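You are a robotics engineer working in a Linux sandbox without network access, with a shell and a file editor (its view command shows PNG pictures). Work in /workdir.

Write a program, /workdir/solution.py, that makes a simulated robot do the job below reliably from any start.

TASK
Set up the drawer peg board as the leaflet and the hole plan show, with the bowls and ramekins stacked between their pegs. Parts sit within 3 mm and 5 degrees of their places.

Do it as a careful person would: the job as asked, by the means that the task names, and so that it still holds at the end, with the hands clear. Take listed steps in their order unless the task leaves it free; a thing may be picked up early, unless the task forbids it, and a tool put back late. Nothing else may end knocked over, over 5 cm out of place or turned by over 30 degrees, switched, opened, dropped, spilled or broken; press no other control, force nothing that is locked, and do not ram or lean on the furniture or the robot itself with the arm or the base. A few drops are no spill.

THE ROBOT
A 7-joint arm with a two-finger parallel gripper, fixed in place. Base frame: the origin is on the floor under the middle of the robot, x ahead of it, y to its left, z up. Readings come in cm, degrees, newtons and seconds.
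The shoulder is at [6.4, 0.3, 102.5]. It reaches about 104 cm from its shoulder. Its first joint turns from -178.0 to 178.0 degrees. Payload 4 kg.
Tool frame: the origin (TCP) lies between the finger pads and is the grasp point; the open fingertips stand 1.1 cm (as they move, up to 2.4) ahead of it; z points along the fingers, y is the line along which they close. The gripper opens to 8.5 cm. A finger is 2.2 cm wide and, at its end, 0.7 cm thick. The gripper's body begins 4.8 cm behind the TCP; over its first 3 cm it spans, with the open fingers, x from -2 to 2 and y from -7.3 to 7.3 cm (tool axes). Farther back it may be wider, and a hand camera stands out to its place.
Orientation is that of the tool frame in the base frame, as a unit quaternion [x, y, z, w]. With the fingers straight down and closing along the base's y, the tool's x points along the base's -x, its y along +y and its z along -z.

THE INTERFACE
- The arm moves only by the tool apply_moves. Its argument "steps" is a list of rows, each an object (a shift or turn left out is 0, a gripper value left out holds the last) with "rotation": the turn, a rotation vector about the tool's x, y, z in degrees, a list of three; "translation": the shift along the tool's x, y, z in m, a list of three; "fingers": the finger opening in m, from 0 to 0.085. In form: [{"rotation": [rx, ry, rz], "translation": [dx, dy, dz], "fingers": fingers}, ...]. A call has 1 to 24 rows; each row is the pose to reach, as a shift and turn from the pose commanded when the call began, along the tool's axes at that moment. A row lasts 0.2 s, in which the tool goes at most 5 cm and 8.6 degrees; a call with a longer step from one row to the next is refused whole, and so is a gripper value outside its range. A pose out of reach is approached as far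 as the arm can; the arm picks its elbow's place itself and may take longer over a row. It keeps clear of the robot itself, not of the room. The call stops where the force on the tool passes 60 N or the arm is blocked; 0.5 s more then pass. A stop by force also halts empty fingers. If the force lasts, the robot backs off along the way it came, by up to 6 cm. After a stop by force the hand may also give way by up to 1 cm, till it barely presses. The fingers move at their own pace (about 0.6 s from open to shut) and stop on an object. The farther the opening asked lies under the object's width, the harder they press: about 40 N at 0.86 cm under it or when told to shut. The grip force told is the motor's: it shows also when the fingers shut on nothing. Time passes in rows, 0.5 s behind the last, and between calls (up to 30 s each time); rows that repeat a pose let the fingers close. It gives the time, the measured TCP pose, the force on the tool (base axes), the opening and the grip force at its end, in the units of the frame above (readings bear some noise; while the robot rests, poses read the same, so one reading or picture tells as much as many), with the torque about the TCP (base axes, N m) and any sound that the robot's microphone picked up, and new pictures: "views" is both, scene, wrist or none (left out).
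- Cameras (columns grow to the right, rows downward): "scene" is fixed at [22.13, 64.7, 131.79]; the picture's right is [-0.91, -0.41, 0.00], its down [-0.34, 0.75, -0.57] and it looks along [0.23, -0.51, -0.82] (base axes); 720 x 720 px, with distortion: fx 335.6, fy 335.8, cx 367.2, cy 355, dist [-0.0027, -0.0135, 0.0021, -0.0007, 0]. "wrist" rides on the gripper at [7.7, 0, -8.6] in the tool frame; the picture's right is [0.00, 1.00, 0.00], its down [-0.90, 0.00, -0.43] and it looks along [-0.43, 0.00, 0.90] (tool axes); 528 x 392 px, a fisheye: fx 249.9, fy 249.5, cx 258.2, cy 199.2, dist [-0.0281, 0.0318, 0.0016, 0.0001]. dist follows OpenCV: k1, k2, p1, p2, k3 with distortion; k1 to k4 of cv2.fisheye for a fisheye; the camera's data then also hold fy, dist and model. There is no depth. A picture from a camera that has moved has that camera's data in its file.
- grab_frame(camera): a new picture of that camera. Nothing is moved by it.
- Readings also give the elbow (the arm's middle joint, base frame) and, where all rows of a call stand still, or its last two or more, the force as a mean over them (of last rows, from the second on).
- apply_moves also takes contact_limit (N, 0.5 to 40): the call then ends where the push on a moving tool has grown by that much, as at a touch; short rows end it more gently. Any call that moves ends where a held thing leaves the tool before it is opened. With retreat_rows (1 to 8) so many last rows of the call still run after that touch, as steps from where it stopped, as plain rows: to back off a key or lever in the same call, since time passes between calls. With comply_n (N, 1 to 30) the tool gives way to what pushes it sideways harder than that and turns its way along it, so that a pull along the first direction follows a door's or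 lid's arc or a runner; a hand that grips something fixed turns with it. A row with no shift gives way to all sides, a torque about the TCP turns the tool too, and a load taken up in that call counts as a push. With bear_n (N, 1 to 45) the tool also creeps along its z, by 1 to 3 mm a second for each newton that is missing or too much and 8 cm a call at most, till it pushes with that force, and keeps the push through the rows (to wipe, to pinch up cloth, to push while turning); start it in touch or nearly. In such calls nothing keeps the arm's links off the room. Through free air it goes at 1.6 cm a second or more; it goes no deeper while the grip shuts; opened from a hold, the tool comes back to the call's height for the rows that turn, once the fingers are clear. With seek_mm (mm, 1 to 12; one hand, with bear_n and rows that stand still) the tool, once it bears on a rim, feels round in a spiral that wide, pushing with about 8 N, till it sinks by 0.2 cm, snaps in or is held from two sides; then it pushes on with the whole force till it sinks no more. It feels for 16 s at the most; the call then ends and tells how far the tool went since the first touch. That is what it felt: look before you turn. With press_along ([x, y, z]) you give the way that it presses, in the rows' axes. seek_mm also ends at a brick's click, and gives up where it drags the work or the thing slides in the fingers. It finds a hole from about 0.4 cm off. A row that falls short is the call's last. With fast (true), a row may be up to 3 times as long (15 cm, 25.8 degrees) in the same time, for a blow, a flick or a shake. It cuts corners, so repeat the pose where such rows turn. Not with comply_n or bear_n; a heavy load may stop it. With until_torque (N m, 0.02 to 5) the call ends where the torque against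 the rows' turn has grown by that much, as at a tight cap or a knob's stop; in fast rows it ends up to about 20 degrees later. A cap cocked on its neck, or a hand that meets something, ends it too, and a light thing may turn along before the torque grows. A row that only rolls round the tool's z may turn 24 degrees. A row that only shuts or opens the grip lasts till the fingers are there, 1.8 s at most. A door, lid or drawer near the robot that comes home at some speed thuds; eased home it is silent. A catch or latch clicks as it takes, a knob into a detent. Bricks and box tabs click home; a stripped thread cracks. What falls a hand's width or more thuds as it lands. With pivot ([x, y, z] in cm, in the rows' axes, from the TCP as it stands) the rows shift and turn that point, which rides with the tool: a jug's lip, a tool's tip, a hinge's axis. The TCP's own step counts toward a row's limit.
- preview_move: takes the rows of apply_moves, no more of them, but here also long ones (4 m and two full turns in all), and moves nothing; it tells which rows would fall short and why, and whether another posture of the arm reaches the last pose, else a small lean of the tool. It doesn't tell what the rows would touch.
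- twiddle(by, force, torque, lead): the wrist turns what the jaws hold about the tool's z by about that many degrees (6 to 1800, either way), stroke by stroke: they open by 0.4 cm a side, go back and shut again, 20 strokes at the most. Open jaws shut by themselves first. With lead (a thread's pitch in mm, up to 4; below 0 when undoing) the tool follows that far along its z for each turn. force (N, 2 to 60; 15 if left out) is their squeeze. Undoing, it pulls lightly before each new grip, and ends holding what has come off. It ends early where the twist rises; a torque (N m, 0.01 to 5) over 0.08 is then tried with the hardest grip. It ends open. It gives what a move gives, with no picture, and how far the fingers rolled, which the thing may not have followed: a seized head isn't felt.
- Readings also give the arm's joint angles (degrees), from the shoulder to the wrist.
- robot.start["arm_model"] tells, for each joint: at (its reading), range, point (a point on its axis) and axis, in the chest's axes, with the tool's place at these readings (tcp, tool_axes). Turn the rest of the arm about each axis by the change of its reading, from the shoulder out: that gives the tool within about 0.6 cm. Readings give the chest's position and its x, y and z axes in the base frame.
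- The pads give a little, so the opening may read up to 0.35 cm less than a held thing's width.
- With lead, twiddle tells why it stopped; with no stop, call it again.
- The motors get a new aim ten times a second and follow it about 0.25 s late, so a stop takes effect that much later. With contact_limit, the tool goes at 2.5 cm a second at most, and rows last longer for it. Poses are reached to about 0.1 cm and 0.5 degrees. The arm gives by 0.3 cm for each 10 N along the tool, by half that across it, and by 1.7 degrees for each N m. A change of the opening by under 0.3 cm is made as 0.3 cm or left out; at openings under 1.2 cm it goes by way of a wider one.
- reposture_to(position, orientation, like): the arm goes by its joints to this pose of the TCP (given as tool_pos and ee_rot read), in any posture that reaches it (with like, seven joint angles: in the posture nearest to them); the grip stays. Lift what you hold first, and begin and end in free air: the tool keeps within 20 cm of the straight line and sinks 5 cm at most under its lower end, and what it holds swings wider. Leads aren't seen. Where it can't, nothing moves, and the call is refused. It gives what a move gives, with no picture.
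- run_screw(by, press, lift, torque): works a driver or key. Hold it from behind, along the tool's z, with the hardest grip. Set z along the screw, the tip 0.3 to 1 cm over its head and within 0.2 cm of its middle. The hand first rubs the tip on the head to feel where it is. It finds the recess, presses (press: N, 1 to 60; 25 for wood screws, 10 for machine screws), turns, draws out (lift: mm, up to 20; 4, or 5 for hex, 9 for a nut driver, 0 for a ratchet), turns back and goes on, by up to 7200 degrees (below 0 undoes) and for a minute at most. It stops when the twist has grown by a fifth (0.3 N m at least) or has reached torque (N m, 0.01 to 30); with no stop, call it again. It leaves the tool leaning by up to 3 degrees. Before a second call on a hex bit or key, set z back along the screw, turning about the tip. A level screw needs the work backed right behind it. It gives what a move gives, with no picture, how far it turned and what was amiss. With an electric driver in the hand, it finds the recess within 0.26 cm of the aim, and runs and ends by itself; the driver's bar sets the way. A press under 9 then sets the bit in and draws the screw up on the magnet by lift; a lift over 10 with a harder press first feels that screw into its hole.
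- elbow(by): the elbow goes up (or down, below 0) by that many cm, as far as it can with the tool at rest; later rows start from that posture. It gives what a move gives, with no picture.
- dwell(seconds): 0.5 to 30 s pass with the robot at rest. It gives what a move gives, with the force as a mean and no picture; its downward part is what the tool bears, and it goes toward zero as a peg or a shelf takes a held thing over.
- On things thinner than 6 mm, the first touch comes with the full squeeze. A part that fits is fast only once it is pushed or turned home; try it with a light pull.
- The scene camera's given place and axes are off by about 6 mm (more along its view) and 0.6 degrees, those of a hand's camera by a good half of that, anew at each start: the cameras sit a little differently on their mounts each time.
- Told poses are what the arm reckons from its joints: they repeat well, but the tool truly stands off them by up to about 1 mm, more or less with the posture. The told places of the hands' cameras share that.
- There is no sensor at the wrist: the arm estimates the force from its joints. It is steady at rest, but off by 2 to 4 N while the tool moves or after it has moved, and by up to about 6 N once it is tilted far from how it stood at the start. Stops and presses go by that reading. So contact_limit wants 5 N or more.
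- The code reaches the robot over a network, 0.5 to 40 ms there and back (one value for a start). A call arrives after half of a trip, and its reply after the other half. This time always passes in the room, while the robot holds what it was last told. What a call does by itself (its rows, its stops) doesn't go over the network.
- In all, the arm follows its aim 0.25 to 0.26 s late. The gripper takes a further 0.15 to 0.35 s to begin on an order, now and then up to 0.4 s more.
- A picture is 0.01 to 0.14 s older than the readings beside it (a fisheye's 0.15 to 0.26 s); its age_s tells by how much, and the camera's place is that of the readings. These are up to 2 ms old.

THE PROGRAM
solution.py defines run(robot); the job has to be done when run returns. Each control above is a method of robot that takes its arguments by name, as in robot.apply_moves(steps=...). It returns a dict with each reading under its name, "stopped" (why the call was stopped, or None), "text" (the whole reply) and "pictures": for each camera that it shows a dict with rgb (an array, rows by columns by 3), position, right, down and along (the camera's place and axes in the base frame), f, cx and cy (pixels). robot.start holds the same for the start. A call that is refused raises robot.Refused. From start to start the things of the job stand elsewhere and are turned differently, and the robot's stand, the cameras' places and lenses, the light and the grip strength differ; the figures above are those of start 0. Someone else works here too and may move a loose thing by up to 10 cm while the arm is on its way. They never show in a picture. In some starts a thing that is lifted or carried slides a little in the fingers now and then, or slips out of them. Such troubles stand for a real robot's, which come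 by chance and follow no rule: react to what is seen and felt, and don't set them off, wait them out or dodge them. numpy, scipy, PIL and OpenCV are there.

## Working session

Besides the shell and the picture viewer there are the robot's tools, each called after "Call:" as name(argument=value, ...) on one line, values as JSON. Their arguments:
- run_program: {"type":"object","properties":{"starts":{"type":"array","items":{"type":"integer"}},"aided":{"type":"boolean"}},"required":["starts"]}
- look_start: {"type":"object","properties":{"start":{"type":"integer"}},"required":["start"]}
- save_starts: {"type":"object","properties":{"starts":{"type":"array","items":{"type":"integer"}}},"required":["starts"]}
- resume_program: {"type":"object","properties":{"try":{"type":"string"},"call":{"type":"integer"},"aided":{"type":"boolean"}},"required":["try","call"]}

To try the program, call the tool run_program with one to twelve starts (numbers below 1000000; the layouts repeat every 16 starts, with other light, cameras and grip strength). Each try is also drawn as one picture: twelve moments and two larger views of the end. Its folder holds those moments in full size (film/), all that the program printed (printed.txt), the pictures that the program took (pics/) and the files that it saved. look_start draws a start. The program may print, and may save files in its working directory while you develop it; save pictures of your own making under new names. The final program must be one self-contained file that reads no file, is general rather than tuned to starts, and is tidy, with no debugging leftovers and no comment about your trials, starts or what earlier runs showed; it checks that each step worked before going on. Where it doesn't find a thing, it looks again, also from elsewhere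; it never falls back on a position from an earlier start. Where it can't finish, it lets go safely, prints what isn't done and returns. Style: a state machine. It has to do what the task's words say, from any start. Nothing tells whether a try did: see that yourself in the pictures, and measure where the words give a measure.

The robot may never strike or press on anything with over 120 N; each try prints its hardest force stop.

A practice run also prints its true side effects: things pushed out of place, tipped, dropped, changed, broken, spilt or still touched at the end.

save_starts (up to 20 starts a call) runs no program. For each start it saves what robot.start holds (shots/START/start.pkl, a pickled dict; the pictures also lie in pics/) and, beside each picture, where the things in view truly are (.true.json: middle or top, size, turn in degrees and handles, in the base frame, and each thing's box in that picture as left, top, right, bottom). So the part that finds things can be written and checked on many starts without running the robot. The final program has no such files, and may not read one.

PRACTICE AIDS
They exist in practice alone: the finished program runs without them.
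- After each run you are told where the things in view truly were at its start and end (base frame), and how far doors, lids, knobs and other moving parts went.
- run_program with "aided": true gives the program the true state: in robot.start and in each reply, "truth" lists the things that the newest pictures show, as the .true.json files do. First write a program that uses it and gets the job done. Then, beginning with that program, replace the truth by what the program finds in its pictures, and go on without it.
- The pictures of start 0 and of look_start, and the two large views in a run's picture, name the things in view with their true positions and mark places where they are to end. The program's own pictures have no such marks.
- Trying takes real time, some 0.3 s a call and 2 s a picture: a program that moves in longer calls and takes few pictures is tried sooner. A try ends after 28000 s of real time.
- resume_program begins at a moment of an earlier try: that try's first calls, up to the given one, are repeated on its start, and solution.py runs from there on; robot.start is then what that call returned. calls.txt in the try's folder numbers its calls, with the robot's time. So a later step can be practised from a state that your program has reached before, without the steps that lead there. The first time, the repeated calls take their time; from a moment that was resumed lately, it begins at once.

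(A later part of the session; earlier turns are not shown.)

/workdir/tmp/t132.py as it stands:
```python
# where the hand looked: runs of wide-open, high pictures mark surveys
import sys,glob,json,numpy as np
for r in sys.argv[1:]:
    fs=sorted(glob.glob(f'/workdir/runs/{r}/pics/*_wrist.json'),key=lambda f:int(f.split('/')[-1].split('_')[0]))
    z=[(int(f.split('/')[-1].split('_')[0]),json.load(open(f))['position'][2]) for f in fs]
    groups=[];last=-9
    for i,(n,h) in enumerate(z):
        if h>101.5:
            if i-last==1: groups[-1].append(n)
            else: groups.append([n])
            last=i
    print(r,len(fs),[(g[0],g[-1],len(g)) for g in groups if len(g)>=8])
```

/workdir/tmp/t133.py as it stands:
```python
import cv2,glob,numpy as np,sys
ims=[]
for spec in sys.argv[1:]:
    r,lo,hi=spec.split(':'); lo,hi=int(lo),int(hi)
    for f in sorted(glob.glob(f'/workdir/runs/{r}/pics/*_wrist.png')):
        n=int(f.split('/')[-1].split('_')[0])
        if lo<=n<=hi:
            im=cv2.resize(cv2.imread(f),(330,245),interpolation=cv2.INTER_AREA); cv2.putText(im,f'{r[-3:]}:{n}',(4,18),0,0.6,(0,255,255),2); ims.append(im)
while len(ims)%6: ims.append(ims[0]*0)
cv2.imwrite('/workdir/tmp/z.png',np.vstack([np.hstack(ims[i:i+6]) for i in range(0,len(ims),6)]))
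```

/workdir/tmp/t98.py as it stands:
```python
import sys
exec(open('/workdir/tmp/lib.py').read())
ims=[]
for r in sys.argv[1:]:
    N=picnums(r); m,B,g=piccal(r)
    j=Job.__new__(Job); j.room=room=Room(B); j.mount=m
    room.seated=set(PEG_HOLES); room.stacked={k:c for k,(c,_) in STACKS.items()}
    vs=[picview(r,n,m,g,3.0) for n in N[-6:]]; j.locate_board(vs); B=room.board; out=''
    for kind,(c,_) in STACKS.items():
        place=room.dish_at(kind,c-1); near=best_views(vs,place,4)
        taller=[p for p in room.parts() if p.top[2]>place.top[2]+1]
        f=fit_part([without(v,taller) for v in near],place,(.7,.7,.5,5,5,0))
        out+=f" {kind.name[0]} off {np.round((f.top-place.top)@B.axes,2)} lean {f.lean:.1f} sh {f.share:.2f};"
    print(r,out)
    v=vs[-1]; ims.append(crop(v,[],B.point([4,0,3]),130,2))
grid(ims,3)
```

Call:
run_program(starts=[417,419,420,424,427])

```text
start 417: the program ran to its end; ended at 914 s after 515 calls; force stops 0; side effects: none; picture: runs/043_start417/film.png
truly, at the start (base frame, cm): drawer peg board middle [43.8, 36.5, 74.7], turned -47.0 degrees; drawer peg middle [19.0, 38.7, 78.9], turned -50.0 degrees; drawer peg middle [21.7, 35.5, 78.9], turned -50.0 degrees; drawer peg middle [24.4, 32.3, 78.9], turned -50.0 degrees; drawer peg middle [27.1, 29.1, 78.9], turned -50.0 degrees; drawer peg middle [29.8, 25.9, 78.9], turned -50.0 degrees; drawer peg middle [32.5, 22.6, 78.9], turned -50.0 degrees; drawer peg middle [35.2, 19.4, 78.9], turned -50.0 degrees; drawer peg middle [37.9, 16.2, 78.9], turned -50.0 degrees; drawer peg middle [40.6, 13.0, 78.9], turned -50.0 degrees; drawer peg middle [43.3, 9.8, 78.9], turned -50.0 degrees; drawer peg middle [46.0, 6.5, 78.9], turned -50.0 degrees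; drawer peg middle [48.7, 3.3, 78.9], turned -50.0 degrees; blue dessert bowl middle [18.4, 51.6, 76.6], turned -45.0 degrees; blue dessert bowl middle [29.5, 60.5, 76.6], turned -43.0 degrees; teal dip bowl middle [58.1, 13.9, 76.0], turned 128.0 degrees
truly, at the end (base frame, cm): drawer peg board middle [43.8, 36.5, 74.7], turned -47.0 degrees; drawer peg middle [27.2, 43.1, 79.0], turned -94.0 degrees; drawer peg middle [33.1, 48.5, 79.0], turned -89.0 degrees; drawer peg middle [49.8, 42.2, 79.0], turned -113.0 degrees; drawer peg middle [35.3, 34.2, 79.0], turned -122.0 degrees; drawer peg middle [41.3, 39.7, 79.0], turned -115.0 degrees; drawer peg middle [43.9, 36.7, 79.0], turned 71.0 degrees; drawer peg middle [49.4, 30.8, 79.0], turned 18.0 degrees; drawer peg middle [55.3, 36.3, 79.0], turned -30.0 degrees; drawer peg middle [46.3, 22.5, 79.0], turned -14.0 degrees; drawer peg middle [46.4, 28.1, 79.0], turned 7.0 degrees; drawer peg middle [51.9, 22.3, 79.0], turned -2.0 degrees; drawer peg middle [52.1, 27.9, 79.0], turned -72.0 degrees; blue dessert bowl middle [34.2, 41.4, 78.1], turned 86.0 degrees; blue dessert bowl middle [34.2, 41.2, 79.2], turned -125.0 degrees; teal dip bowl middle [49.5, 36.5, 77.5], turned -10.0 degrees
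The peg board is set up.

start 419: the program ran to its end; ended at 1072 s after 594 calls; force stops 0; side effects: none; picture: runs/043_start419/film.png
truly, at the start (base frame, cm): drawer peg board middle [40.8, 48.5, 74.7], turned -52.0 degrees; drawer peg middle [9.6, 50.8, 78.9], turned -47.0 degrees; drawer peg middle [12.4, 47.7, 78.9], turned -47.0 degrees; drawer peg middle [15.3, 44.6, 78.9], turned -47.0 degrees; drawer peg middle [18.1, 41.5, 78.9], turned -47.0 degrees; drawer peg middle [21.0, 38.4, 78.9], turned -47.0 degrees; drawer peg middle [23.8, 35.3, 78.9], turned -47.0 degrees; drawer peg middle [26.7, 32.3, 78.9], turned -47.0 degrees; drawer peg middle [29.5, 29.2, 78.9], turned -47.0 degrees; drawer peg middle [32.4, 26.1, 78.9], turned -47.0 degrees; drawer peg middle [35.2, 23.0, 78.9], turned -47.0 degrees; drawer peg middle [38.1, 19.9, 78.9], turned -47.0 degrees; drawer peg middle [40.9, 16.8, 78.9], turned -47.0 degrees; blue dessert bowl middle [14.9, 62.2, 76.6], turned -45.0 degrees; blue dessert bowl middle [26.2, 77.3, 76.6], turned -35.0 degrees; teal dip bowl middle [52.2, 22.9, 76.0], turned -48.0 degrees
truly, at the end (base frame, cm): drawer peg board middle [40.8, 48.5, 74.7], turned -52.0 degrees; drawer peg middle [48.4, 39.2, 79.0], turned -35.0 degrees; drawer peg middle [31.0, 61.2, 79.0], turned -92.0 degrees; drawer peg middle [24.7, 56.3, 79.0], turned -88.0 degrees; drawer peg middle [47.7, 33.6, 79.0], turned -84.0 degrees; drawer peg middle [32.2, 46.8, 79.0], turned -79.0 degrees; drawer peg middle [38.5, 51.8, 79.0], turned -88.0 degrees; drawer peg middle [41.0, 48.6, 79.0], turned -52.0 degrees; drawer peg middle [45.9, 42.3, 79.0], turned -102.0 degrees; drawer peg middle [47.3, 53.6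, 79.0], turned 25.0 degrees; drawer peg middle [52.2, 47.3, 79.0], turned 27.0 degrees; drawer peg middle [42.1, 34.3, 79.0], turned 18.0 degrees; drawer peg middle [42.8, 39.9, 79.0], turned -24.0 degrees; blue dessert bowl middle [31.7, 54.0, 78.1], turned -44.0 degrees; blue dessert bowl middle [31.6, 53.9, 79.2], turned -104.0 degrees; teal dip bowl middle [46.5, 48.0, 77.5], turned 115.0 degrees
The peg board is set up.

start 420: the program ran to its end; ended at 919 s after 514 calls; force stops 0; side effects: none; picture: runs/043_start420/film.png
truly, at the start (base frame, cm): drawer peg board middle [41.5, 49.5, 74.7], turned -45.0 degrees; drawer peg middle [9.1, 49.7, 78.9], turned -43.0 degrees; drawer peg middle [12.2, 46.9, 78.9], turned -43.0 degrees; drawer peg middle [15.3, 44.0, 78.9], turned -43.0 degrees; drawer peg middle [18.4, 41.2, 78.9], turned -43.0 degrees; drawer peg middle [21.5, 38.3, 78.9], turned -43.0 degrees; drawer peg middle [24.6, 35.5, 78.9], turned -43.0 degrees; drawer peg middle [27.6, 32.6, 78.9], turned -43.0 degrees; drawer peg middle [30.7, 29.8, 78.9], turned -43.0 degrees; drawer peg middle [33.8, 27.0, 78.9], turned -43.0 degrees; drawer peg middle [36.9, 24.1, 78.9], turned -43.0 degrees; drawer peg middle [40.0, 21.3, 78.9], turned -43.0 degrees; drawer peg middle [43.1, 18.4, 78.9], turned -43.0 degrees; blue dessert bowl middle [15.9, 61.6, 76.6], turned -44.0 degrees; blue dessert bowl middle [29.3, 75.1, 76.6], turned -44.0 degrees; teal dip bowl middle [52.1, 22.6, 76.0], turned -57.0 degrees
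truly, at the end (base frame, cm): drawer peg board middle [41.5, 49.5, 74.7], turned -45.0 degrees; drawer peg middle [50.1, 41.2, 79.0], turned -25.0 degrees; drawer peg middle [30.4, 61.0, 79.0], turned -81.0 degrees; drawer peg middle [24.7, 55.4, 79.0], turned -79.0 degrees; drawer peg middle [50.1, 35.5, 79.0], turned -83.0 degrees; drawer peg middle [38.9, 52.5, 79.0], turned -81.0 degrees; drawer peg middle [33.2, 46.9, 79.0], turned -95.0 degrees; drawer peg middle [41.6, 49.7, 79.0], turned -40.0 degrees; drawer peg middle [47.4, 55.3, 79.0], turned -34.0 degrees; drawer peg middle [47.3, 44.0, 79.0], turned 17.0 degrees; drawer peg middle [53.0, 49.6, 79.0], turned 24.0 degrees; drawer peg middle [44.5, 35.5, 79.0], turned 29.0 degrees; drawer peg middle [44.5, 41.2, 79.0], turned -25.0 degrees; blue dessert bowl middle [31.8, 54.0, 78.1], turned -20.0 degrees; blue dessert bowl middle [31.9, 54.0, 79.2], turned -103.0 degrees; teal dip bowl middle [47.4, 49.5, 77.5], turned 111.0 degrees
The peg board is set up.

start 424: the program ran to its end; ended at 858 s after 475 calls; force stops 0; side effects: none; picture: runs/043_start424/film.png
truly, at the start (base frame, cm): drawer peg board middle [49.4, 38.3, 74.7], turned -46.0 degrees; drawer peg middle [17.1, 40.7, 78.9], turned -44.0 degrees; drawer peg middle [20.2, 37.8, 78.9], turned -44.0 degrees; drawer peg middle [23.2, 34.9, 78.9], turned -44.0 degrees; drawer peg middle [26.2, 31.9, 78.9], turned -44.0 degrees; drawer peg middle [29.2, 29.0, 78.9], turned -44.0 degrees; drawer peg middle [32.2, 26.1, 78.9], turned -44.0 degrees; drawer peg middle [35.2, 23.1, 78.9], turned -44.0 degrees; drawer peg middle [38.2, 20.2, 78.9], turned -44.0 degrees; drawer peg middle [41.2, 17.3, 78.9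], turned -44.0 degrees; drawer peg middle [44.2, 14.3, 78.9], turned -44.0 degrees; drawer peg middle [47.2, 11.4, 78.9], turned -44.0 degrees; drawer peg middle [50.2, 8.5, 78.9], turned -44.0 degrees; blue dessert bowl middle [25.5, 51.6, 76.6], turned -45.0 degrees; blue dessert bowl middle [36.1, 62.2, 76.6], turned -45.0 degrees; teal dip bowl middle [62.2, 13.6, 76.0], turned -58.0 degrees
truly, at the end (base frame, cm): drawer peg board middle [49.4, 38.3, 74.7], turned -46.0 degrees; drawer peg middle [57.9, 29.8, 79.0], turned -136.0 degrees; drawer peg middle [57.8, 24.2, 79.0], turned -115.0 degrees; drawer peg middle [32.7, 44.4, 79.0], turned -80.0 degrees; drawer peg middle [38.4, 50.0, 79.0], turned -104.0 degrees; drawer peg middle [46.8, 41.4, 79.0], turned -52.0 degrees; drawer peg middle [41.1, 35.8, 79.0], turned 14.0 degrees; drawer peg middle [49.6, 38.5, 79.0], turned 81.0 degrees; drawer peg middle [55.3, 44.1, 79.0], turned -63.0 degrees; drawer peg middle [55.1, 32.7, 79.0], turned -12.0 degrees; drawer peg middle [60.9, 38.3, 79.0], turned -21.0 degrees; drawer peg middle [52.2, 24.3, 79.0], turned -1.0 degrees; drawer peg middle [52.3, 30.0, 79.0], turned -27.0 degrees; blue dessert bowl middle [39.7, 42.9, 78.1], turned -26.0 degrees; blue dessert bowl middle [39.8, 42.8, 79.2], turned -125.0 degrees; teal dip bowl middle [55.2, 38.4, 77.5], turned 107.0 degrees
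The peg board is set up.

start 427: the program ran to its end; ended at 892 s after 483 calls; force stops 0; side effects: none; picture: runs/043_start427/film.png
truly, at the start (base frame, cm): drawer peg board middle [46.6, 54.6, 74.7], turned -39.0 degrees; drawer peg middle [11.7, 59.6, 78.9], turned -42.0 degrees; drawer peg middle [14.8, 56.8, 78.9], turned -42.0 degrees; drawer peg middle [17.9, 54.0, 78.9], turned -42.0 degrees; drawer peg middle [21.0, 51.2, 78.9], turned -42.0 degrees; drawer peg middle [24.1, 48.3, 78.9], turned -42.0 degrees; drawer peg middle [27.2, 45.5, 78.9], turned -42.0 degrees; drawer peg middle [30.3, 42.7, 78.9], turned -42.0 degrees; drawer peg middle [33.4, 39.9, 78.9], turned -42.0 degrees; drawer peg middle [36.5, 37.0, 78.9], turned -42.0 degrees; drawer peg middle [39.6, 34.2, 78.9], turned -42.0 degrees; drawer peg middle [42.7, 31.4, 78.9], turned -42.0 degrees; drawer peg middle [45.9, 28.5, 78.9], turned -42.0 degrees; blue dessert bowl middle [21.9, 69.3, 76.6], turned -45.0 degrees; blue dessert bowl middle [35.0, 84.5, 76.6], turned -63.0 degrees; teal dip bowl middle [55.6, 24.4, 76.0], turned -50.0 degrees
truly, at the end (base frame, cm): drawer peg board middle [46.6, 54.6, 74.7], turned -39.0 degrees; drawer peg middle [56.2, 47.3, 79.0], turned -151.0 degrees; drawer peg middle [56.8, 41.6, 79.0], turned -118.0 degrees; drawer peg middle [50.5, 46.7, 79.0], turned -99.0 degrees; drawer peg middle [29.3, 58.5, 79.0], turned -80.0 degrees; drawer peg middle [34.2, 64.8, 79.0], turned -112.0 degrees; drawer peg middle [51.7, 61.1, 79.0], turned -57.0 degrees; drawer peg middle [38.7, 51.0, 79.0], turned -103.0 degrees; drawer peg middle [43.6, 57.4, 79.0], turned 13.0 degrees; drawer peg middle [46.8, 54.8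, 79.0], turned 78.0 degrees; drawer peg middle [53.0, 49.8, 79.0], turned 23.0 degrees; drawer peg middle [58.0, 56.1, 79.0], turned 28.0 degrees; drawer peg middle [51.1, 41.0, 79.0], turned -42.0 degrees; blue dessert bowl middle [36.5, 58.0, 78.1], turned -11.0 degrees; blue dessert bowl middle [36.6, 57.9, 79.2], turned -112.0 degrees; teal dip bowl middle [52.4, 55.4, 77.5], turned 35.0 degrees
The peg board is set up.
```

```bash
cd /workdir && python3 tmp/t132.py 043_start417 043_start419 043_start420 043_start424 043_start427; python3 tmp/t98.py 043_start417 043_start419 043_start420 043_start424 043_start427
```

```text
043_start417 141 [(14, 40, 14), (534, 551, 12)]
043_start419 175 [(13, 39, 14), (150, 169, 12), (507, 524, 12), (617, 634, 12)]
043_start420 138 [(13, 39, 14), (535, 552, 12)]
043_start424 130 [(14, 40, 14), (493, 511, 12)]
043_start427 133 [(15, 41, 14), (503, 521, 12)]
cal misfit 0.21152307398618292
043_start417  b off [ 0.13 -0.08 -0.  ] lean 0.2 sh 1.00; t off [ 0.06 -0.05  0.04] lean 0.7 sh 1.00; r off [-0.02  0.05 -0.01] lean 0.6 sh 0.86;
cal misfit 0.19248567515444395
043_start419  b off [ 0.05 -0.04  0.02] lean 0.5 sh 1.00; t off [0.01 0.02 0.07] lean 0.6 sh 1.00; r off [-0.    0.03 -0.02] lean 1.7 sh 0.81;
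cal misfit 0.1674365194829619
043_start420  b off [ 0.03  0.07 -0.02] lean 0.1 sh 1.00; t off [ 0.04 -0.08  0.  ] lean 0.6 sh 1.00; r off [ 0.03  0.03 -0.06] lean 0.9 sh 0.82;
cal misfit 0.19556343027700795
043_start424  b off [ 0.11 -0.03 -0.02] lean 0.1 sh 1.00; t off [0.09 0.07 0.05] lean 0.8 sh 1.00; r off [ 0.02  0.06 -0.02] lean 1.4 sh 0.82;
cal misfit 0.23039207687343155
043_start427  b off [0.08 0.06 0.  ] lean 0.4 sh 1.00; t off [ 0.02 -0.07  0.06] lean 1.1 sh 1.00; r off [0.02 0.1  0.  ] lean 0.2 sh 0.88;
```

View /workdir/tmp/z.png

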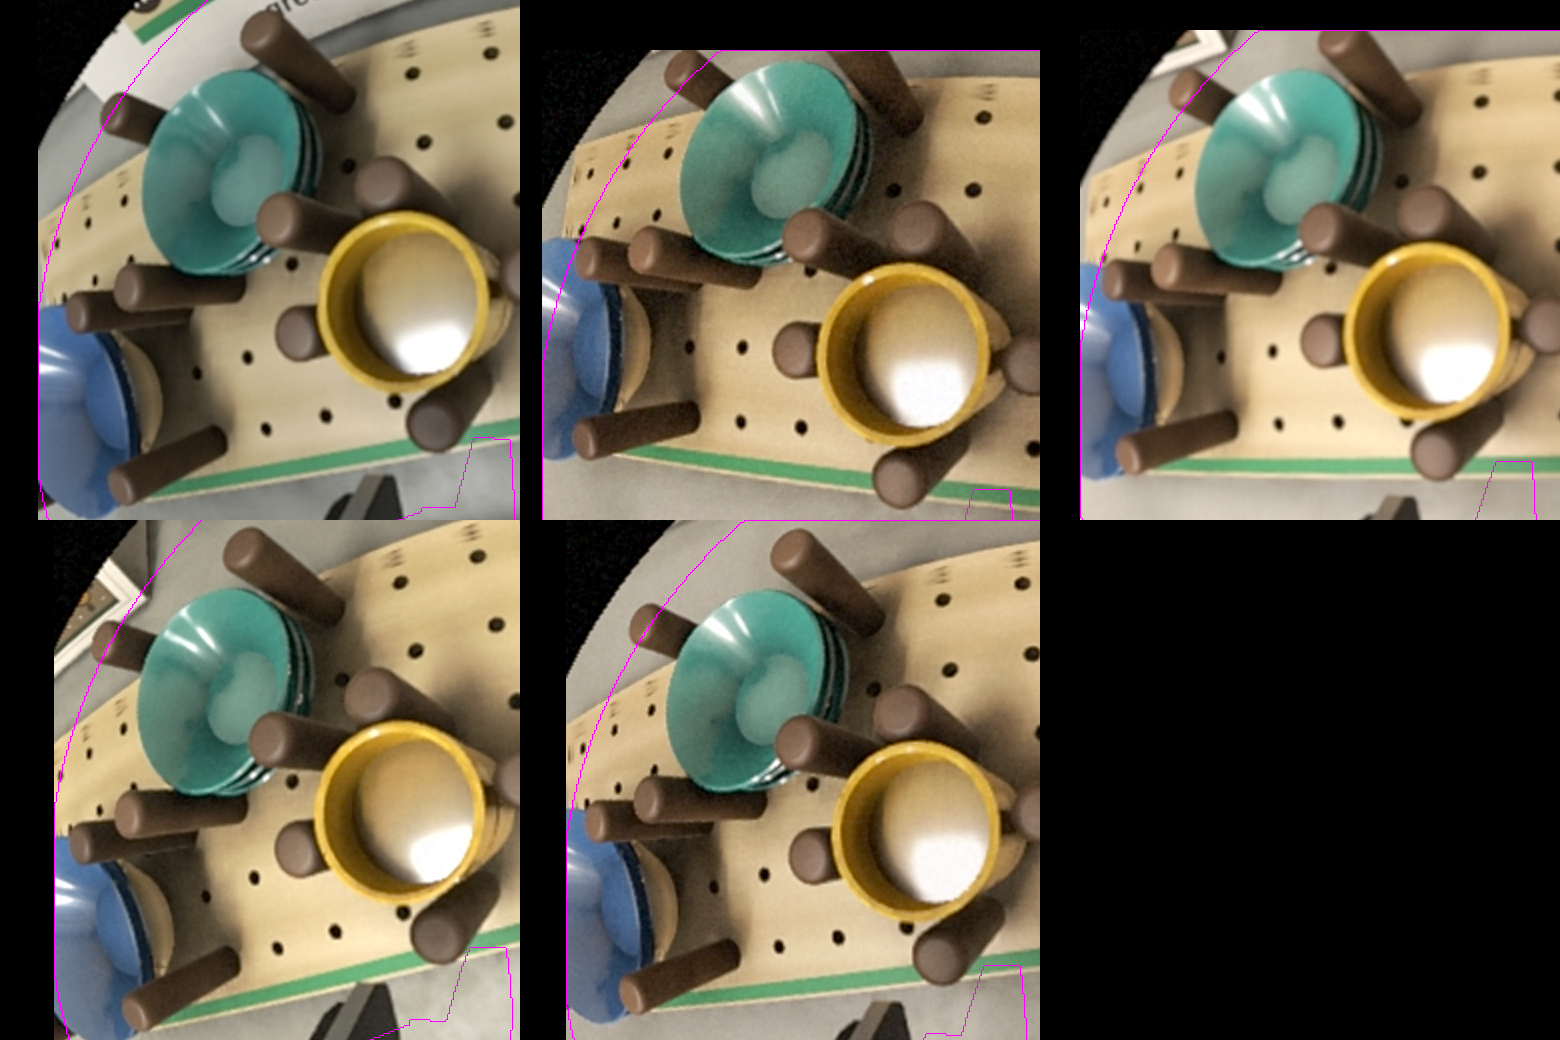

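Call:
run_program(starts=[428,434,438,445,447])

```text
start 428: the program ran to its end; ended at 954 s after 533 calls; force stops 0; side effects: none; picture: runs/044_start428/film.png
truly, at the start (base frame, cm): drawer peg board middle [51.6, 11.0, 74.7], turned -91.0 degrees; drawer peg middle [32.5, 31.7, 78.9], turned -88.0 degrees; drawer peg middle [32.6, 27.5, 78.9], turned -88.0 degrees; drawer peg middle [32.7, 23.3, 78.9], turned -88.0 degrees; drawer peg middle [32.8, 19.1, 78.9], turned -88.0 degrees; drawer peg middle [32.9, 14.9, 78.9], turned -88.0 degrees; drawer peg middle [33.0, 10.7, 78.9], turned -88.0 degrees; drawer peg middle [33.2, 6.5, 78.9], turned -88.0 degrees; drawer peg middle [33.3, 2.3, 78.9], turned -88.0 degrees; drawer peg middle [33.4, -1.9, 78.9], turned -88.0 degrees; drawer peg middle [33.5, -6.1, 78.9], turned -88.0 degrees; drawer peg middle [33.6, -10.3, 78.9], turned -88.0 degrees; drawer peg middle [33.7, -14.5, 78.9], turned -88.0 degrees; blue dessert bowl middle [44.5, 38.5, 76.6], turned -90.0 degrees; blue dessert bowl middle [57.9, 37.8, 76.6], turned -89.0 degrees; teal dip bowl middle [45.4, -15.2, 76.0], turned -11.0 degrees
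truly, at the end (base frame, cm): drawer peg board middle [51.6, 11.0, 74.7], turned -91.0 degrees; drawer peg middle [51.6, -1.1, 79.0], turned 160.0 degrees; drawer peg middle [44.3, 27.2, 79.0], turned -136.0 degrees; drawer peg middle [52.2, 27.0, 79.0], turned -131.0 degrees; drawer peg middle [59.9, 10.8, 79.0], turned -96.0 degrees; drawer peg middle [44.0, 15.2, 79.0], turned -122.0 degrees; drawer peg middle [52.0, 14.9, 79.0], turned -127.0 degrees; drawer peg middle [51.9, 10.9, 79.0], turned -104.0 degrees; drawer peg middle [51.7, 3.0, 79.0], turned -36.0 degrees; drawer peg middle [59.7, 2.8, 79.0], turned 3.0 degrees; drawer peg middle [43.6, -0.8, 79.0], turned -19.0 degrees; drawer peg middle [47.7, 3.1, 79.0], turned -41.0 degrees; drawer peg middle [47.5, -5.0, 79.0], turned -63.0 degrees; blue dessert bowl middle [48.1, 20.9, 78.1], turned 133.0 degrees; blue dessert bowl middle [48.1, 21.1, 79.2], turned -172.0 degrees; teal dip bowl middle [55.8, 6.8, 77.5], turned -143.0 degrees
The peg board is set up.

start 434: the program ran to its end; ended at 1165 s after 644 calls; force stops 0; side effects: none; picture: runs/044_start434/film.png
truly, at the start (base frame, cm): drawer peg board middle [47.7, 31.4, 74.7], turned -44.0 degrees; drawer peg middle [14.9, 36.4, 78.9], turned -42.0 degrees; drawer peg middle [18.0, 33.6, 78.9], turned -42.0 degrees; drawer peg middle [21.1, 30.7, 78.9], turned -42.0 degrees; drawer peg middle [24.2, 27.9, 78.9], turned -42.0 degrees; drawer peg middle [27.3, 25.1, 78.9], turned -42.0 degrees; drawer peg middle [30.4, 22.3, 78.9], turned -42.0 degrees; drawer peg middle [33.5, 19.4, 78.9], turned -42.0 degrees; drawer peg middle [36.6, 16.6, 78.9], turned -42.0 degrees; drawer peg middle [39.7, 13.8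, 78.9], turned -42.0 degrees; drawer peg middle [42.8, 11.0, 78.9], turned -42.0 degrees; drawer peg middle [46.0, 8.1, 78.9], turned -42.0 degrees; drawer peg middle [49.1, 5.3, 78.9], turned -42.0 degrees; blue dessert bowl middle [23.3, 47.2, 76.6], turned -54.0 degrees; blue dessert bowl middle [34.2, 57.3, 76.6], turned 41.0 degrees; teal dip bowl middle [60.5, 8.8, 76.0], turned -45.0 degrees
truly, at the end (base frame, cm): drawer peg board middle [47.7, 31.4, 74.7], turned -44.0 degrees; drawer peg middle [56.6, 23.3, 79.0], turned -133.0 degrees; drawer peg middle [56.8, 17.6, 79.0], turned -18.0 degrees; drawer peg middle [36.4, 42.7, 79.0], turned -105.0 degrees; drawer peg middle [30.9, 36.8, 79.0], turned -99.0 degrees; drawer peg middle [50.9, 23.2, 79.0], turned -85.0 degrees; drawer peg middle [45.1, 34.3, 79.0], turned 21.0 degrees; drawer peg middle [39.5, 28.5, 79.0], turned 28.0 degrees; drawer peg middle [47.9, 31.5, 79.0], turned -70.0 degrees; drawer peg middle [53.5, 37.4, 79.0], turned -49.0 degrees; drawer peg middle [53.7, 26.0, 79.0], turned 1.0 degrees; drawer peg middle [59.3, 31.8, 79.0], turned -8.0 degrees; drawer peg middle [51.1, 17.4, 79.0], turned -34.0 degrees; blue dessert bowl middle [37.9, 35.6, 78.1], turned 117.0 degrees; blue dessert bowl middle [37.9, 35.6, 79.2], turned 49.0 degrees; teal dip bowl middle [53.5, 31.7, 77.5], turned -174.0 degrees
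The peg board is set up.

start 438: the program ran to its end; ended at 905 s after 513 calls; force stops 0; side effects: none; picture: runs/044_start438/film.png
truly, at the start (base frame, cm): drawer peg board middle [54.1, 5.3, 74.7], turned -92.0 degrees; drawer peg middle [36.0, 28.6, 78.9], turned -90.0 degrees; drawer peg middle [36.0, 24.4, 78.9], turned -90.0 degrees; drawer peg middle [36.0, 20.2, 78.9], turned -90.0 degrees; drawer peg middle [36.0, 16.0, 78.9], turned -90.0 degrees; drawer peg middle [36.1, 11.8, 78.9], turned -90.0 degrees; drawer peg middle [36.1, 7.6, 78.9], turned -90.0 degrees; drawer peg middle [36.1, 3.4, 78.9], turned -90.0 degrees; drawer peg middle [36.2, -0.8, 78.9], turned -90.0 degrees; drawer peg middle [36.2, -5.0, 78.9], turned -90.0 degrees; drawer peg middle [36.2, -9.2, 78.9], turned -90.0 degrees; drawer peg middle [36.3, -13.4, 78.9], turned -90.0 degrees; drawer peg middle [36.3, -17.6, 78.9], turned -90.0 degrees; blue dessert bowl middle [49.1, 32.5, 76.6], turned -92.0 degrees; blue dessert bowl middle [64.5, 33.5, 76.6], turned -90.0 degrees; teal dip bowl middle [49.6, -20.6, 76.0], turned -107.0 degrees
truly, at the end (base frame, cm): drawer peg board middle [54.1, 5.3, 74.7], turned -92.0 degrees; drawer peg middle [54.0, -6.7, 79.0], turned -75.0 degrees; drawer peg middle [54.9, 21.3, 79.0], turned -130.0 degrees; drawer peg middle [46.9, 21.5, 79.0], turned -125.0 degrees; drawer peg middle [49.9, -10.5, 79.0], turned -134.0 degrees; drawer peg middle [54.5, 9.4, 79.0], turned -128.0 degrees; drawer peg middle [46.5, 9.5, 79.0], turned -150.0 degrees; drawer peg middle [54.4, 5.3, 79.0], turned 38.0 degrees; drawer peg middle [54.2, -2.6, 79.0], turned -30.0 degrees; drawer peg middle [62.4, 5.1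, 79.0], turned 8.0 degrees; drawer peg middle [62.2, -2.9, 79.0], turned -44.0 degrees; drawer peg middle [46.0, -6.4, 79.0], turned -51.0 degrees; drawer peg middle [50.2, -2.5, 79.0], turned -60.0 degrees; blue dessert bowl middle [50.7, 15.4, 78.1], turned 79.0 degrees; blue dessert bowl middle [50.7, 15.4, 79.2], turned -167.0 degrees; teal dip bowl middle [58.3, 1.2, 77.5], turned 112.0 degrees
The peg board is set up.

start 445: the program ran to its end; ended at 1291 s after 712 calls; force stops 0; side effects: none; picture: runs/044_start445/film.png
truly, at the start (base frame, cm): drawer peg board middle [47.4, 34.7, 74.7], turned -42.0 degrees; drawer peg middle [17.4, 34.9, 78.9], turned -42.0 degrees; drawer peg middle [20.5, 32.1, 78.9], turned -42.0 degrees; drawer peg middle [23.6, 29.3, 78.9], turned -42.0 degrees; drawer peg middle [26.7, 26.5, 78.9], turned -42.0 degrees; drawer peg middle [29.8, 23.7, 78.9], turned -42.0 degrees; drawer peg middle [33.0, 20.9, 78.9], turned -42.0 degrees; drawer peg middle [36.1, 18.0, 78.9], turned -42.0 degrees; drawer peg middle [39.2, 15.2, 78.9], turned -42.0 degrees; drawer peg middle [42.3, 12.4, 78.9], turned -42.0 degrees; drawer peg middle [45.4, 9.6, 78.9], turned -42.0 degrees; drawer peg middle [48.5, 6.8, 78.9], turned -42.0 degrees; drawer peg middle [51.7, 4.0, 78.9], turned -42.0 degrees; blue dessert bowl middle [21.9, 48.1, 76.6], turned -45.0 degrees; blue dessert bowl middle [32.5, 58.7, 76.6], turned -45.0 degrees; teal dip bowl middle [60.7, 10.2, 76.0], turned -36.0 degrees
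truly, at the end (base frame, cm): drawer peg board middle [47.4, 34.7, 74.7], turned -42.0 degrees; drawer peg middle [56.5, 27.0, 79.0], turned -127.0 degrees; drawer peg middle [35.7, 45.7, 79.0], turned -76.0 degrees; drawer peg middle [30.3, 39.7, 79.0], turned -99.0 degrees; drawer peg middle [53.0, 40.9, 79.0], turned -48.0 degrees; drawer peg middle [39.3, 31.7, 79.0], turned 20.0 degrees; drawer peg middle [44.6, 37.6, 79.0], turned 27.0 degrees; drawer peg middle [47.6, 34.9, 79.0], turned -40.0 degrees; drawer peg middle [53.5, 29.6, 79.0], turned -5.0 degrees; drawer peg middle [58.9, 35.5, 79.0], turned 51.0 degrees; drawer peg middle [51.2, 21.0, 79.0], turned 7.0 degrees; drawer peg middle [50.8, 26.6, 79.0], turned 11.0 degrees; drawer peg middle [56.8, 21.3, 79.0], turned -30.0 degrees; blue dessert bowl middle [37.4, 38.7, 78.1], turned 156.0 degrees; blue dessert bowl middle [37.6, 38.6, 79.2], turned -126.0 degrees; teal dip bowl middle [53.2, 35.2, 77.5], turned 137.0 degrees
The peg board is set up.

start 447: the program ran to its end; ended at 910 s after 496 calls; force stops 0; side effects: none; picture: runs/044_start447/film.png
truly, at the start (base frame, cm): drawer peg board middle [53.5, 45.1, 74.7], turned -48.0 degrees; drawer peg middle [25.8, 45.7, 78.9], turned -49.0 degrees; drawer peg middle [28.6, 42.5, 78.9], turned -49.0 degrees; drawer peg middle [31.3, 39.3, 78.9], turned -49.0 degrees; drawer peg middle [34.1, 36.1, 78.9], turned -49.0 degrees; drawer peg middle [36.8, 33.0, 78.9], turned -49.0 degrees; drawer peg middle [39.5, 29.8, 78.9], turned -49.0 degrees; drawer peg middle [42.3, 26.6, 78.9], turned -49.0 degrees; drawer peg middle [45.0, 23.4, 78.9], turned -49.0 degrees; drawer peg middle [47.8, 20.2, 78.9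], turned -49.0 degrees; drawer peg middle [50.5, 17.1, 78.9], turned -49.0 degrees; drawer peg middle [53.3, 13.9, 78.9], turned -49.0 degrees; drawer peg middle [56.0, 10.7, 78.9], turned -49.0 degrees; blue dessert bowl middle [25.5, 58.7, 76.6], turned -45.0 degrees; blue dessert bowl middle [38.5, 69.5, 76.6], turned -53.0 degrees; teal dip bowl middle [66.4, 20.6, 76.0], turned -42.0 degrees
truly, at the end (base frame, cm): drawer peg board middle [53.5, 45.1, 74.7], turned -48.0 degrees; drawer peg middle [43.0, 57.1, 79.0], turned -75.0 degrees; drawer peg middle [37.0, 51.7, 79.0], turned -84.0 degrees; drawer peg middle [59.7, 50.6, 79.0], turned -64.0 degrees; drawer peg middle [51.0, 48.2, 79.0], turned -119.0 degrees; drawer peg middle [45.1, 42.8, 79.0], turned -114.0 degrees; drawer peg middle [53.7, 45.2, 79.0], turned 75.0 degrees; drawer peg middle [59.2, 39.3, 79.0], turned 16.0 degrees; drawer peg middle [65.1, 44.7, 79.0], turned -38.0 degrees; drawer peg middle [55.9, 30.9, 79.0], turned 12.0 degrees; drawer peg middle [56.1, 36.6, 79.0], turned 2.0 degrees; drawer peg middle [61.5, 30.7, 79.0], turned -8.0 degrees; drawer peg middle [61.8, 36.4, 79.0], turned -79.0 degrees; blue dessert bowl middle [44.0, 50.0, 78.1], turned -30.0 degrees; blue dessert bowl middle [44.2, 50.0, 79.2], turned -91.0 degrees; teal dip bowl middle [59.4, 44.9, 77.5], turned 31.0 degrees
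The peg board is set up.
```

```bash
cd /workdir && python3 tmp/t133.py 043_start419:128:152 043_start419:170:205 043_start419:480:508 043_start419:525:560
```

```text
(no output)
```

View /workdir/tmp/z.png

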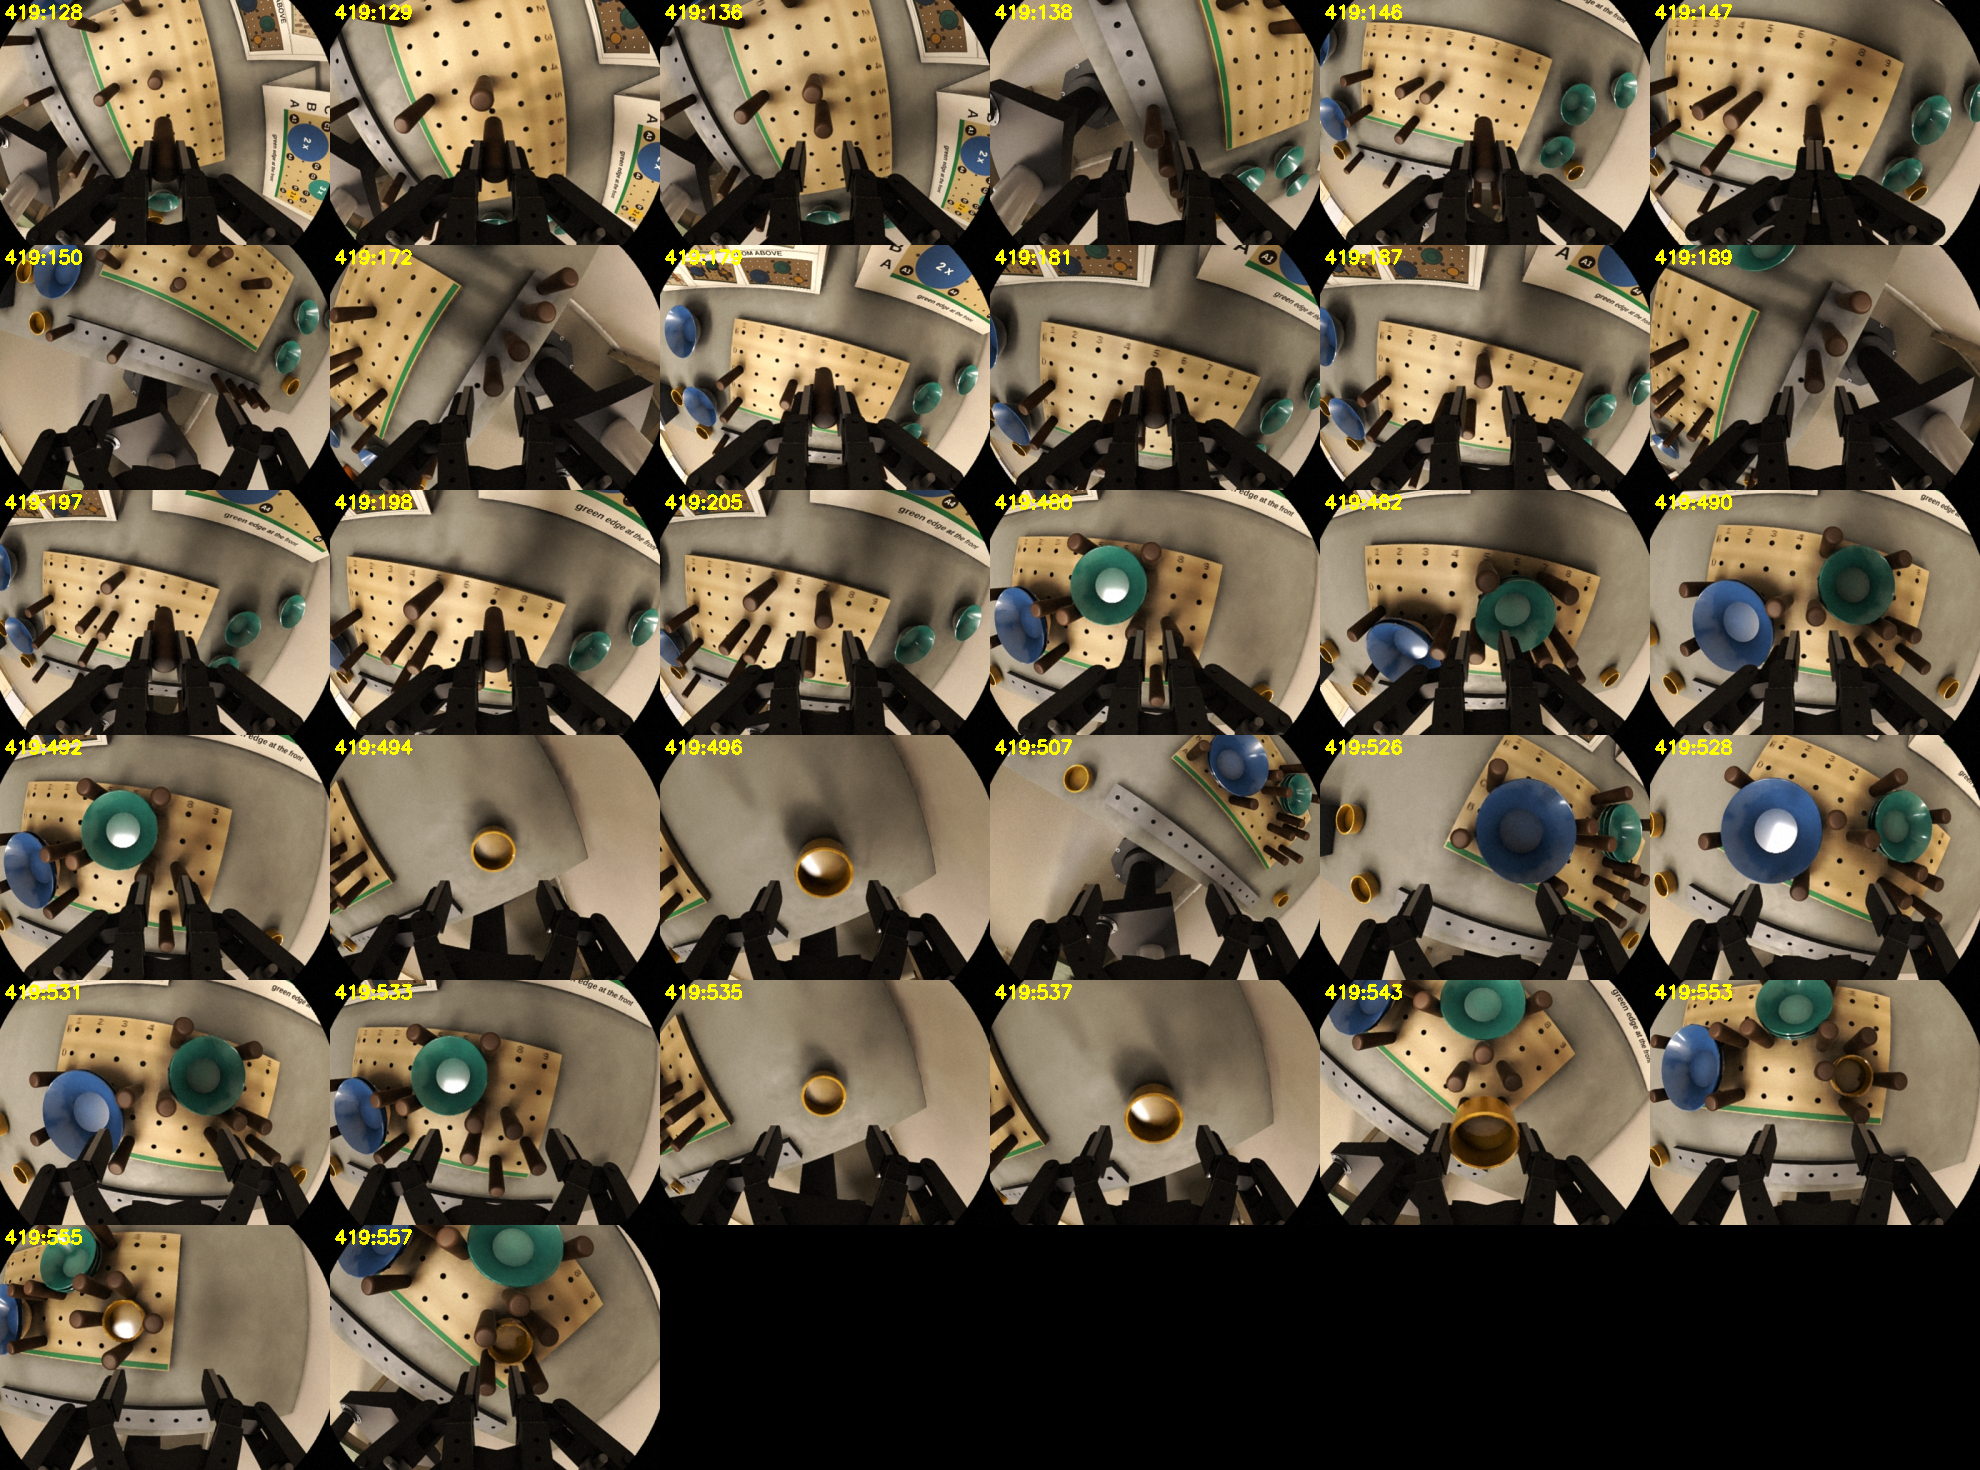

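```bash
cd /workdir && R="044_start428 044_start434 044_start438 044_start445 044_start447"; python3 tmp/t132.py $R; python3 tmp/t98.py $R; cmp solution.py tmp/final_043.py && echo same
```

```text
044_start428 142 [(14, 40, 14), (555, 573, 12)]
044_start434 188 [(14, 40, 14), (236, 258, 13), (613, 631, 12), (668, 687, 12)]
044_start438 136 [(14, 40, 14), (533, 550, 12)]
044_start445 209 [(13, 39, 14), (130, 152, 13), (264, 286, 13), (661, 679, 12), (739, 756, 12)]
044_start447 147 [(13, 39, 14), (333, 351, 12), (517, 535, 12)]
cal misfit 0.18788154877033209
044_start428  b off [0.01 0.01 0.  ] lean 0.2 sh 1.00; t off [0.08 0.02 0.07] lean 0.6 sh 1.00; r off [-0.05 -0.03  0.04] lean 1.0 sh 0.76;
cal misfit 0.1808597195627727
044_start434  b off [-0.01 -0.05 -0.02] lean 0.5 sh 1.00; t off [ 0.04 -0.04  0.07] lean 0.7 sh 1.00; r off [-0.03  0.02  0.01] lean 1.2 sh 0.87;
cal misfit 0.2327051448722898
044_start438  b off [0.06 0.04 0.  ] lean 0.7 sh 1.00; t off [ 0.05 -0.01  0.06] lean 0.2 sh 1.00; r off [0.   0.07 0.  ] lean 1.4 sh 0.86;
cal misfit 0.18786134321543388
044_start445  b off [0.11 0.07 0.  ] lean 0.7 sh 1.00; t off [-0.    0.01  0.06] lean 0.9 sh 1.00; r off [-0.07 -0.03 -0.  ] lean 1.1 sh 0.79;
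cal misfit 0.15816945556879888
044_start447  b off [ 0.01  0.13 -0.02] lean 0.4 sh 1.00; t off [0.08 0.12 0.05] lean 0.5 sh 1.00; r off [-0.06  0.   -0.02] lean 1.0 sh 0.79;
same
```

View /workdir/tmp/z.png

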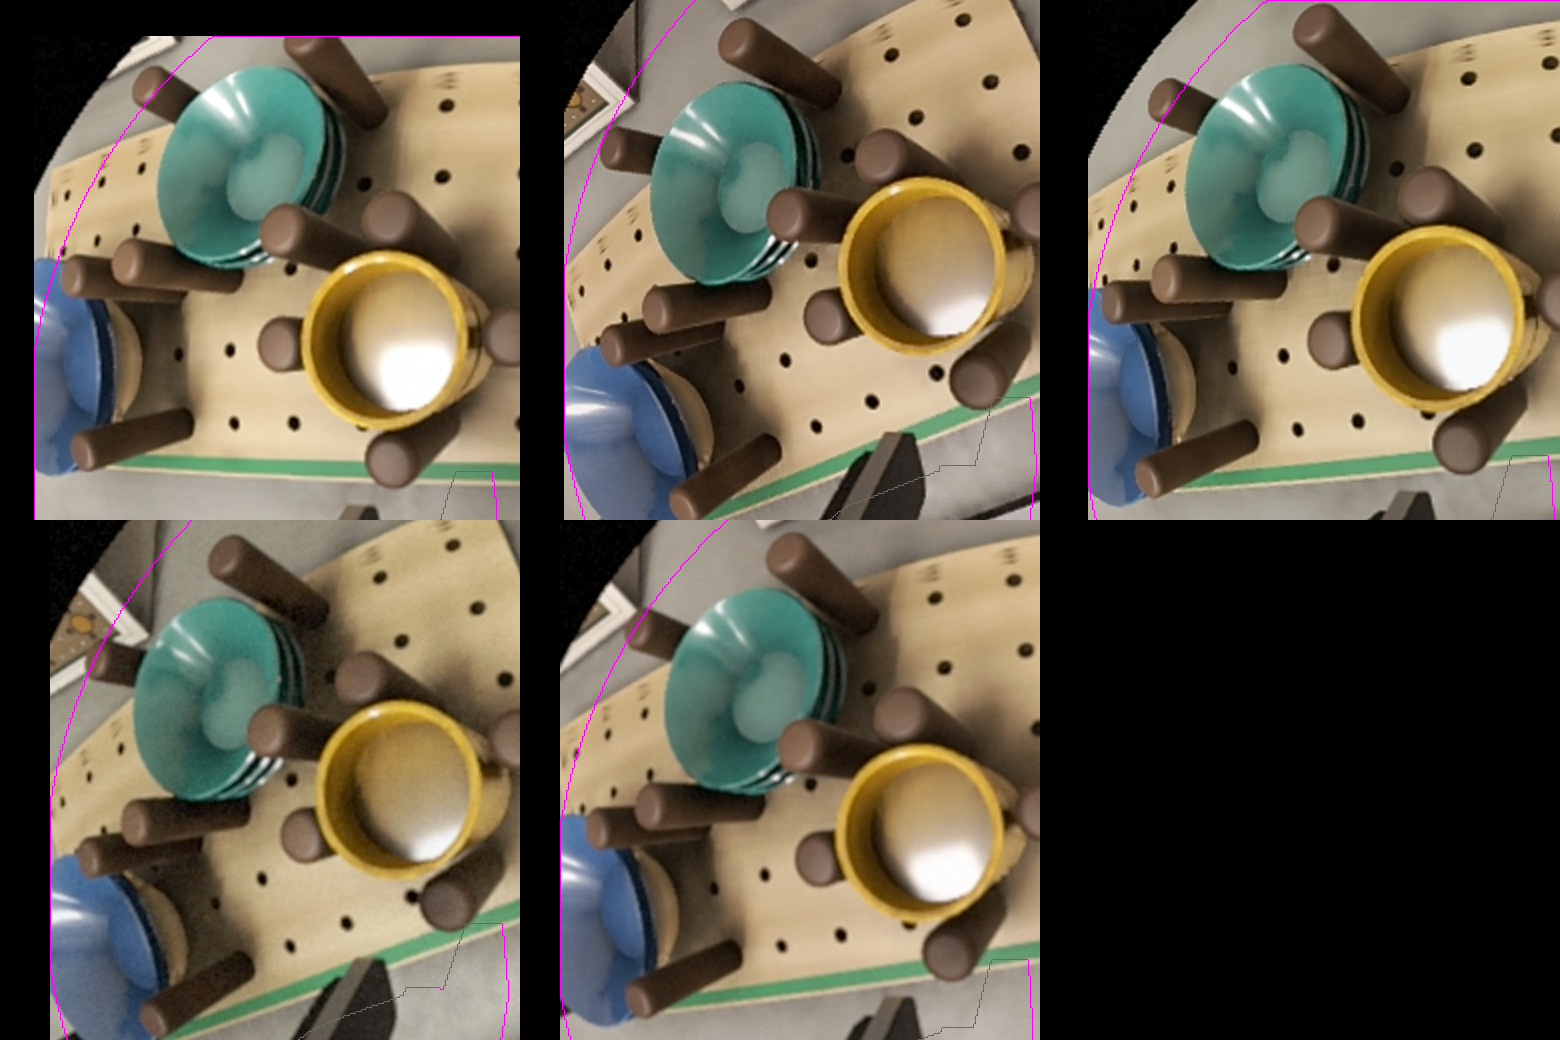

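```bash
cd /workdir && python3 tmp/t133.py 044_start434:224:237 044_start434:247:250 044_start434:598:614 044_start434:642:652 044_start445:118:131 044_start445:141:143 044_start445:254:265 044_start445:275:277 044_start445:646:662 044_start445:690:700 044_start447:318:334 044_start447:352:372
```

```text
(no output)
```

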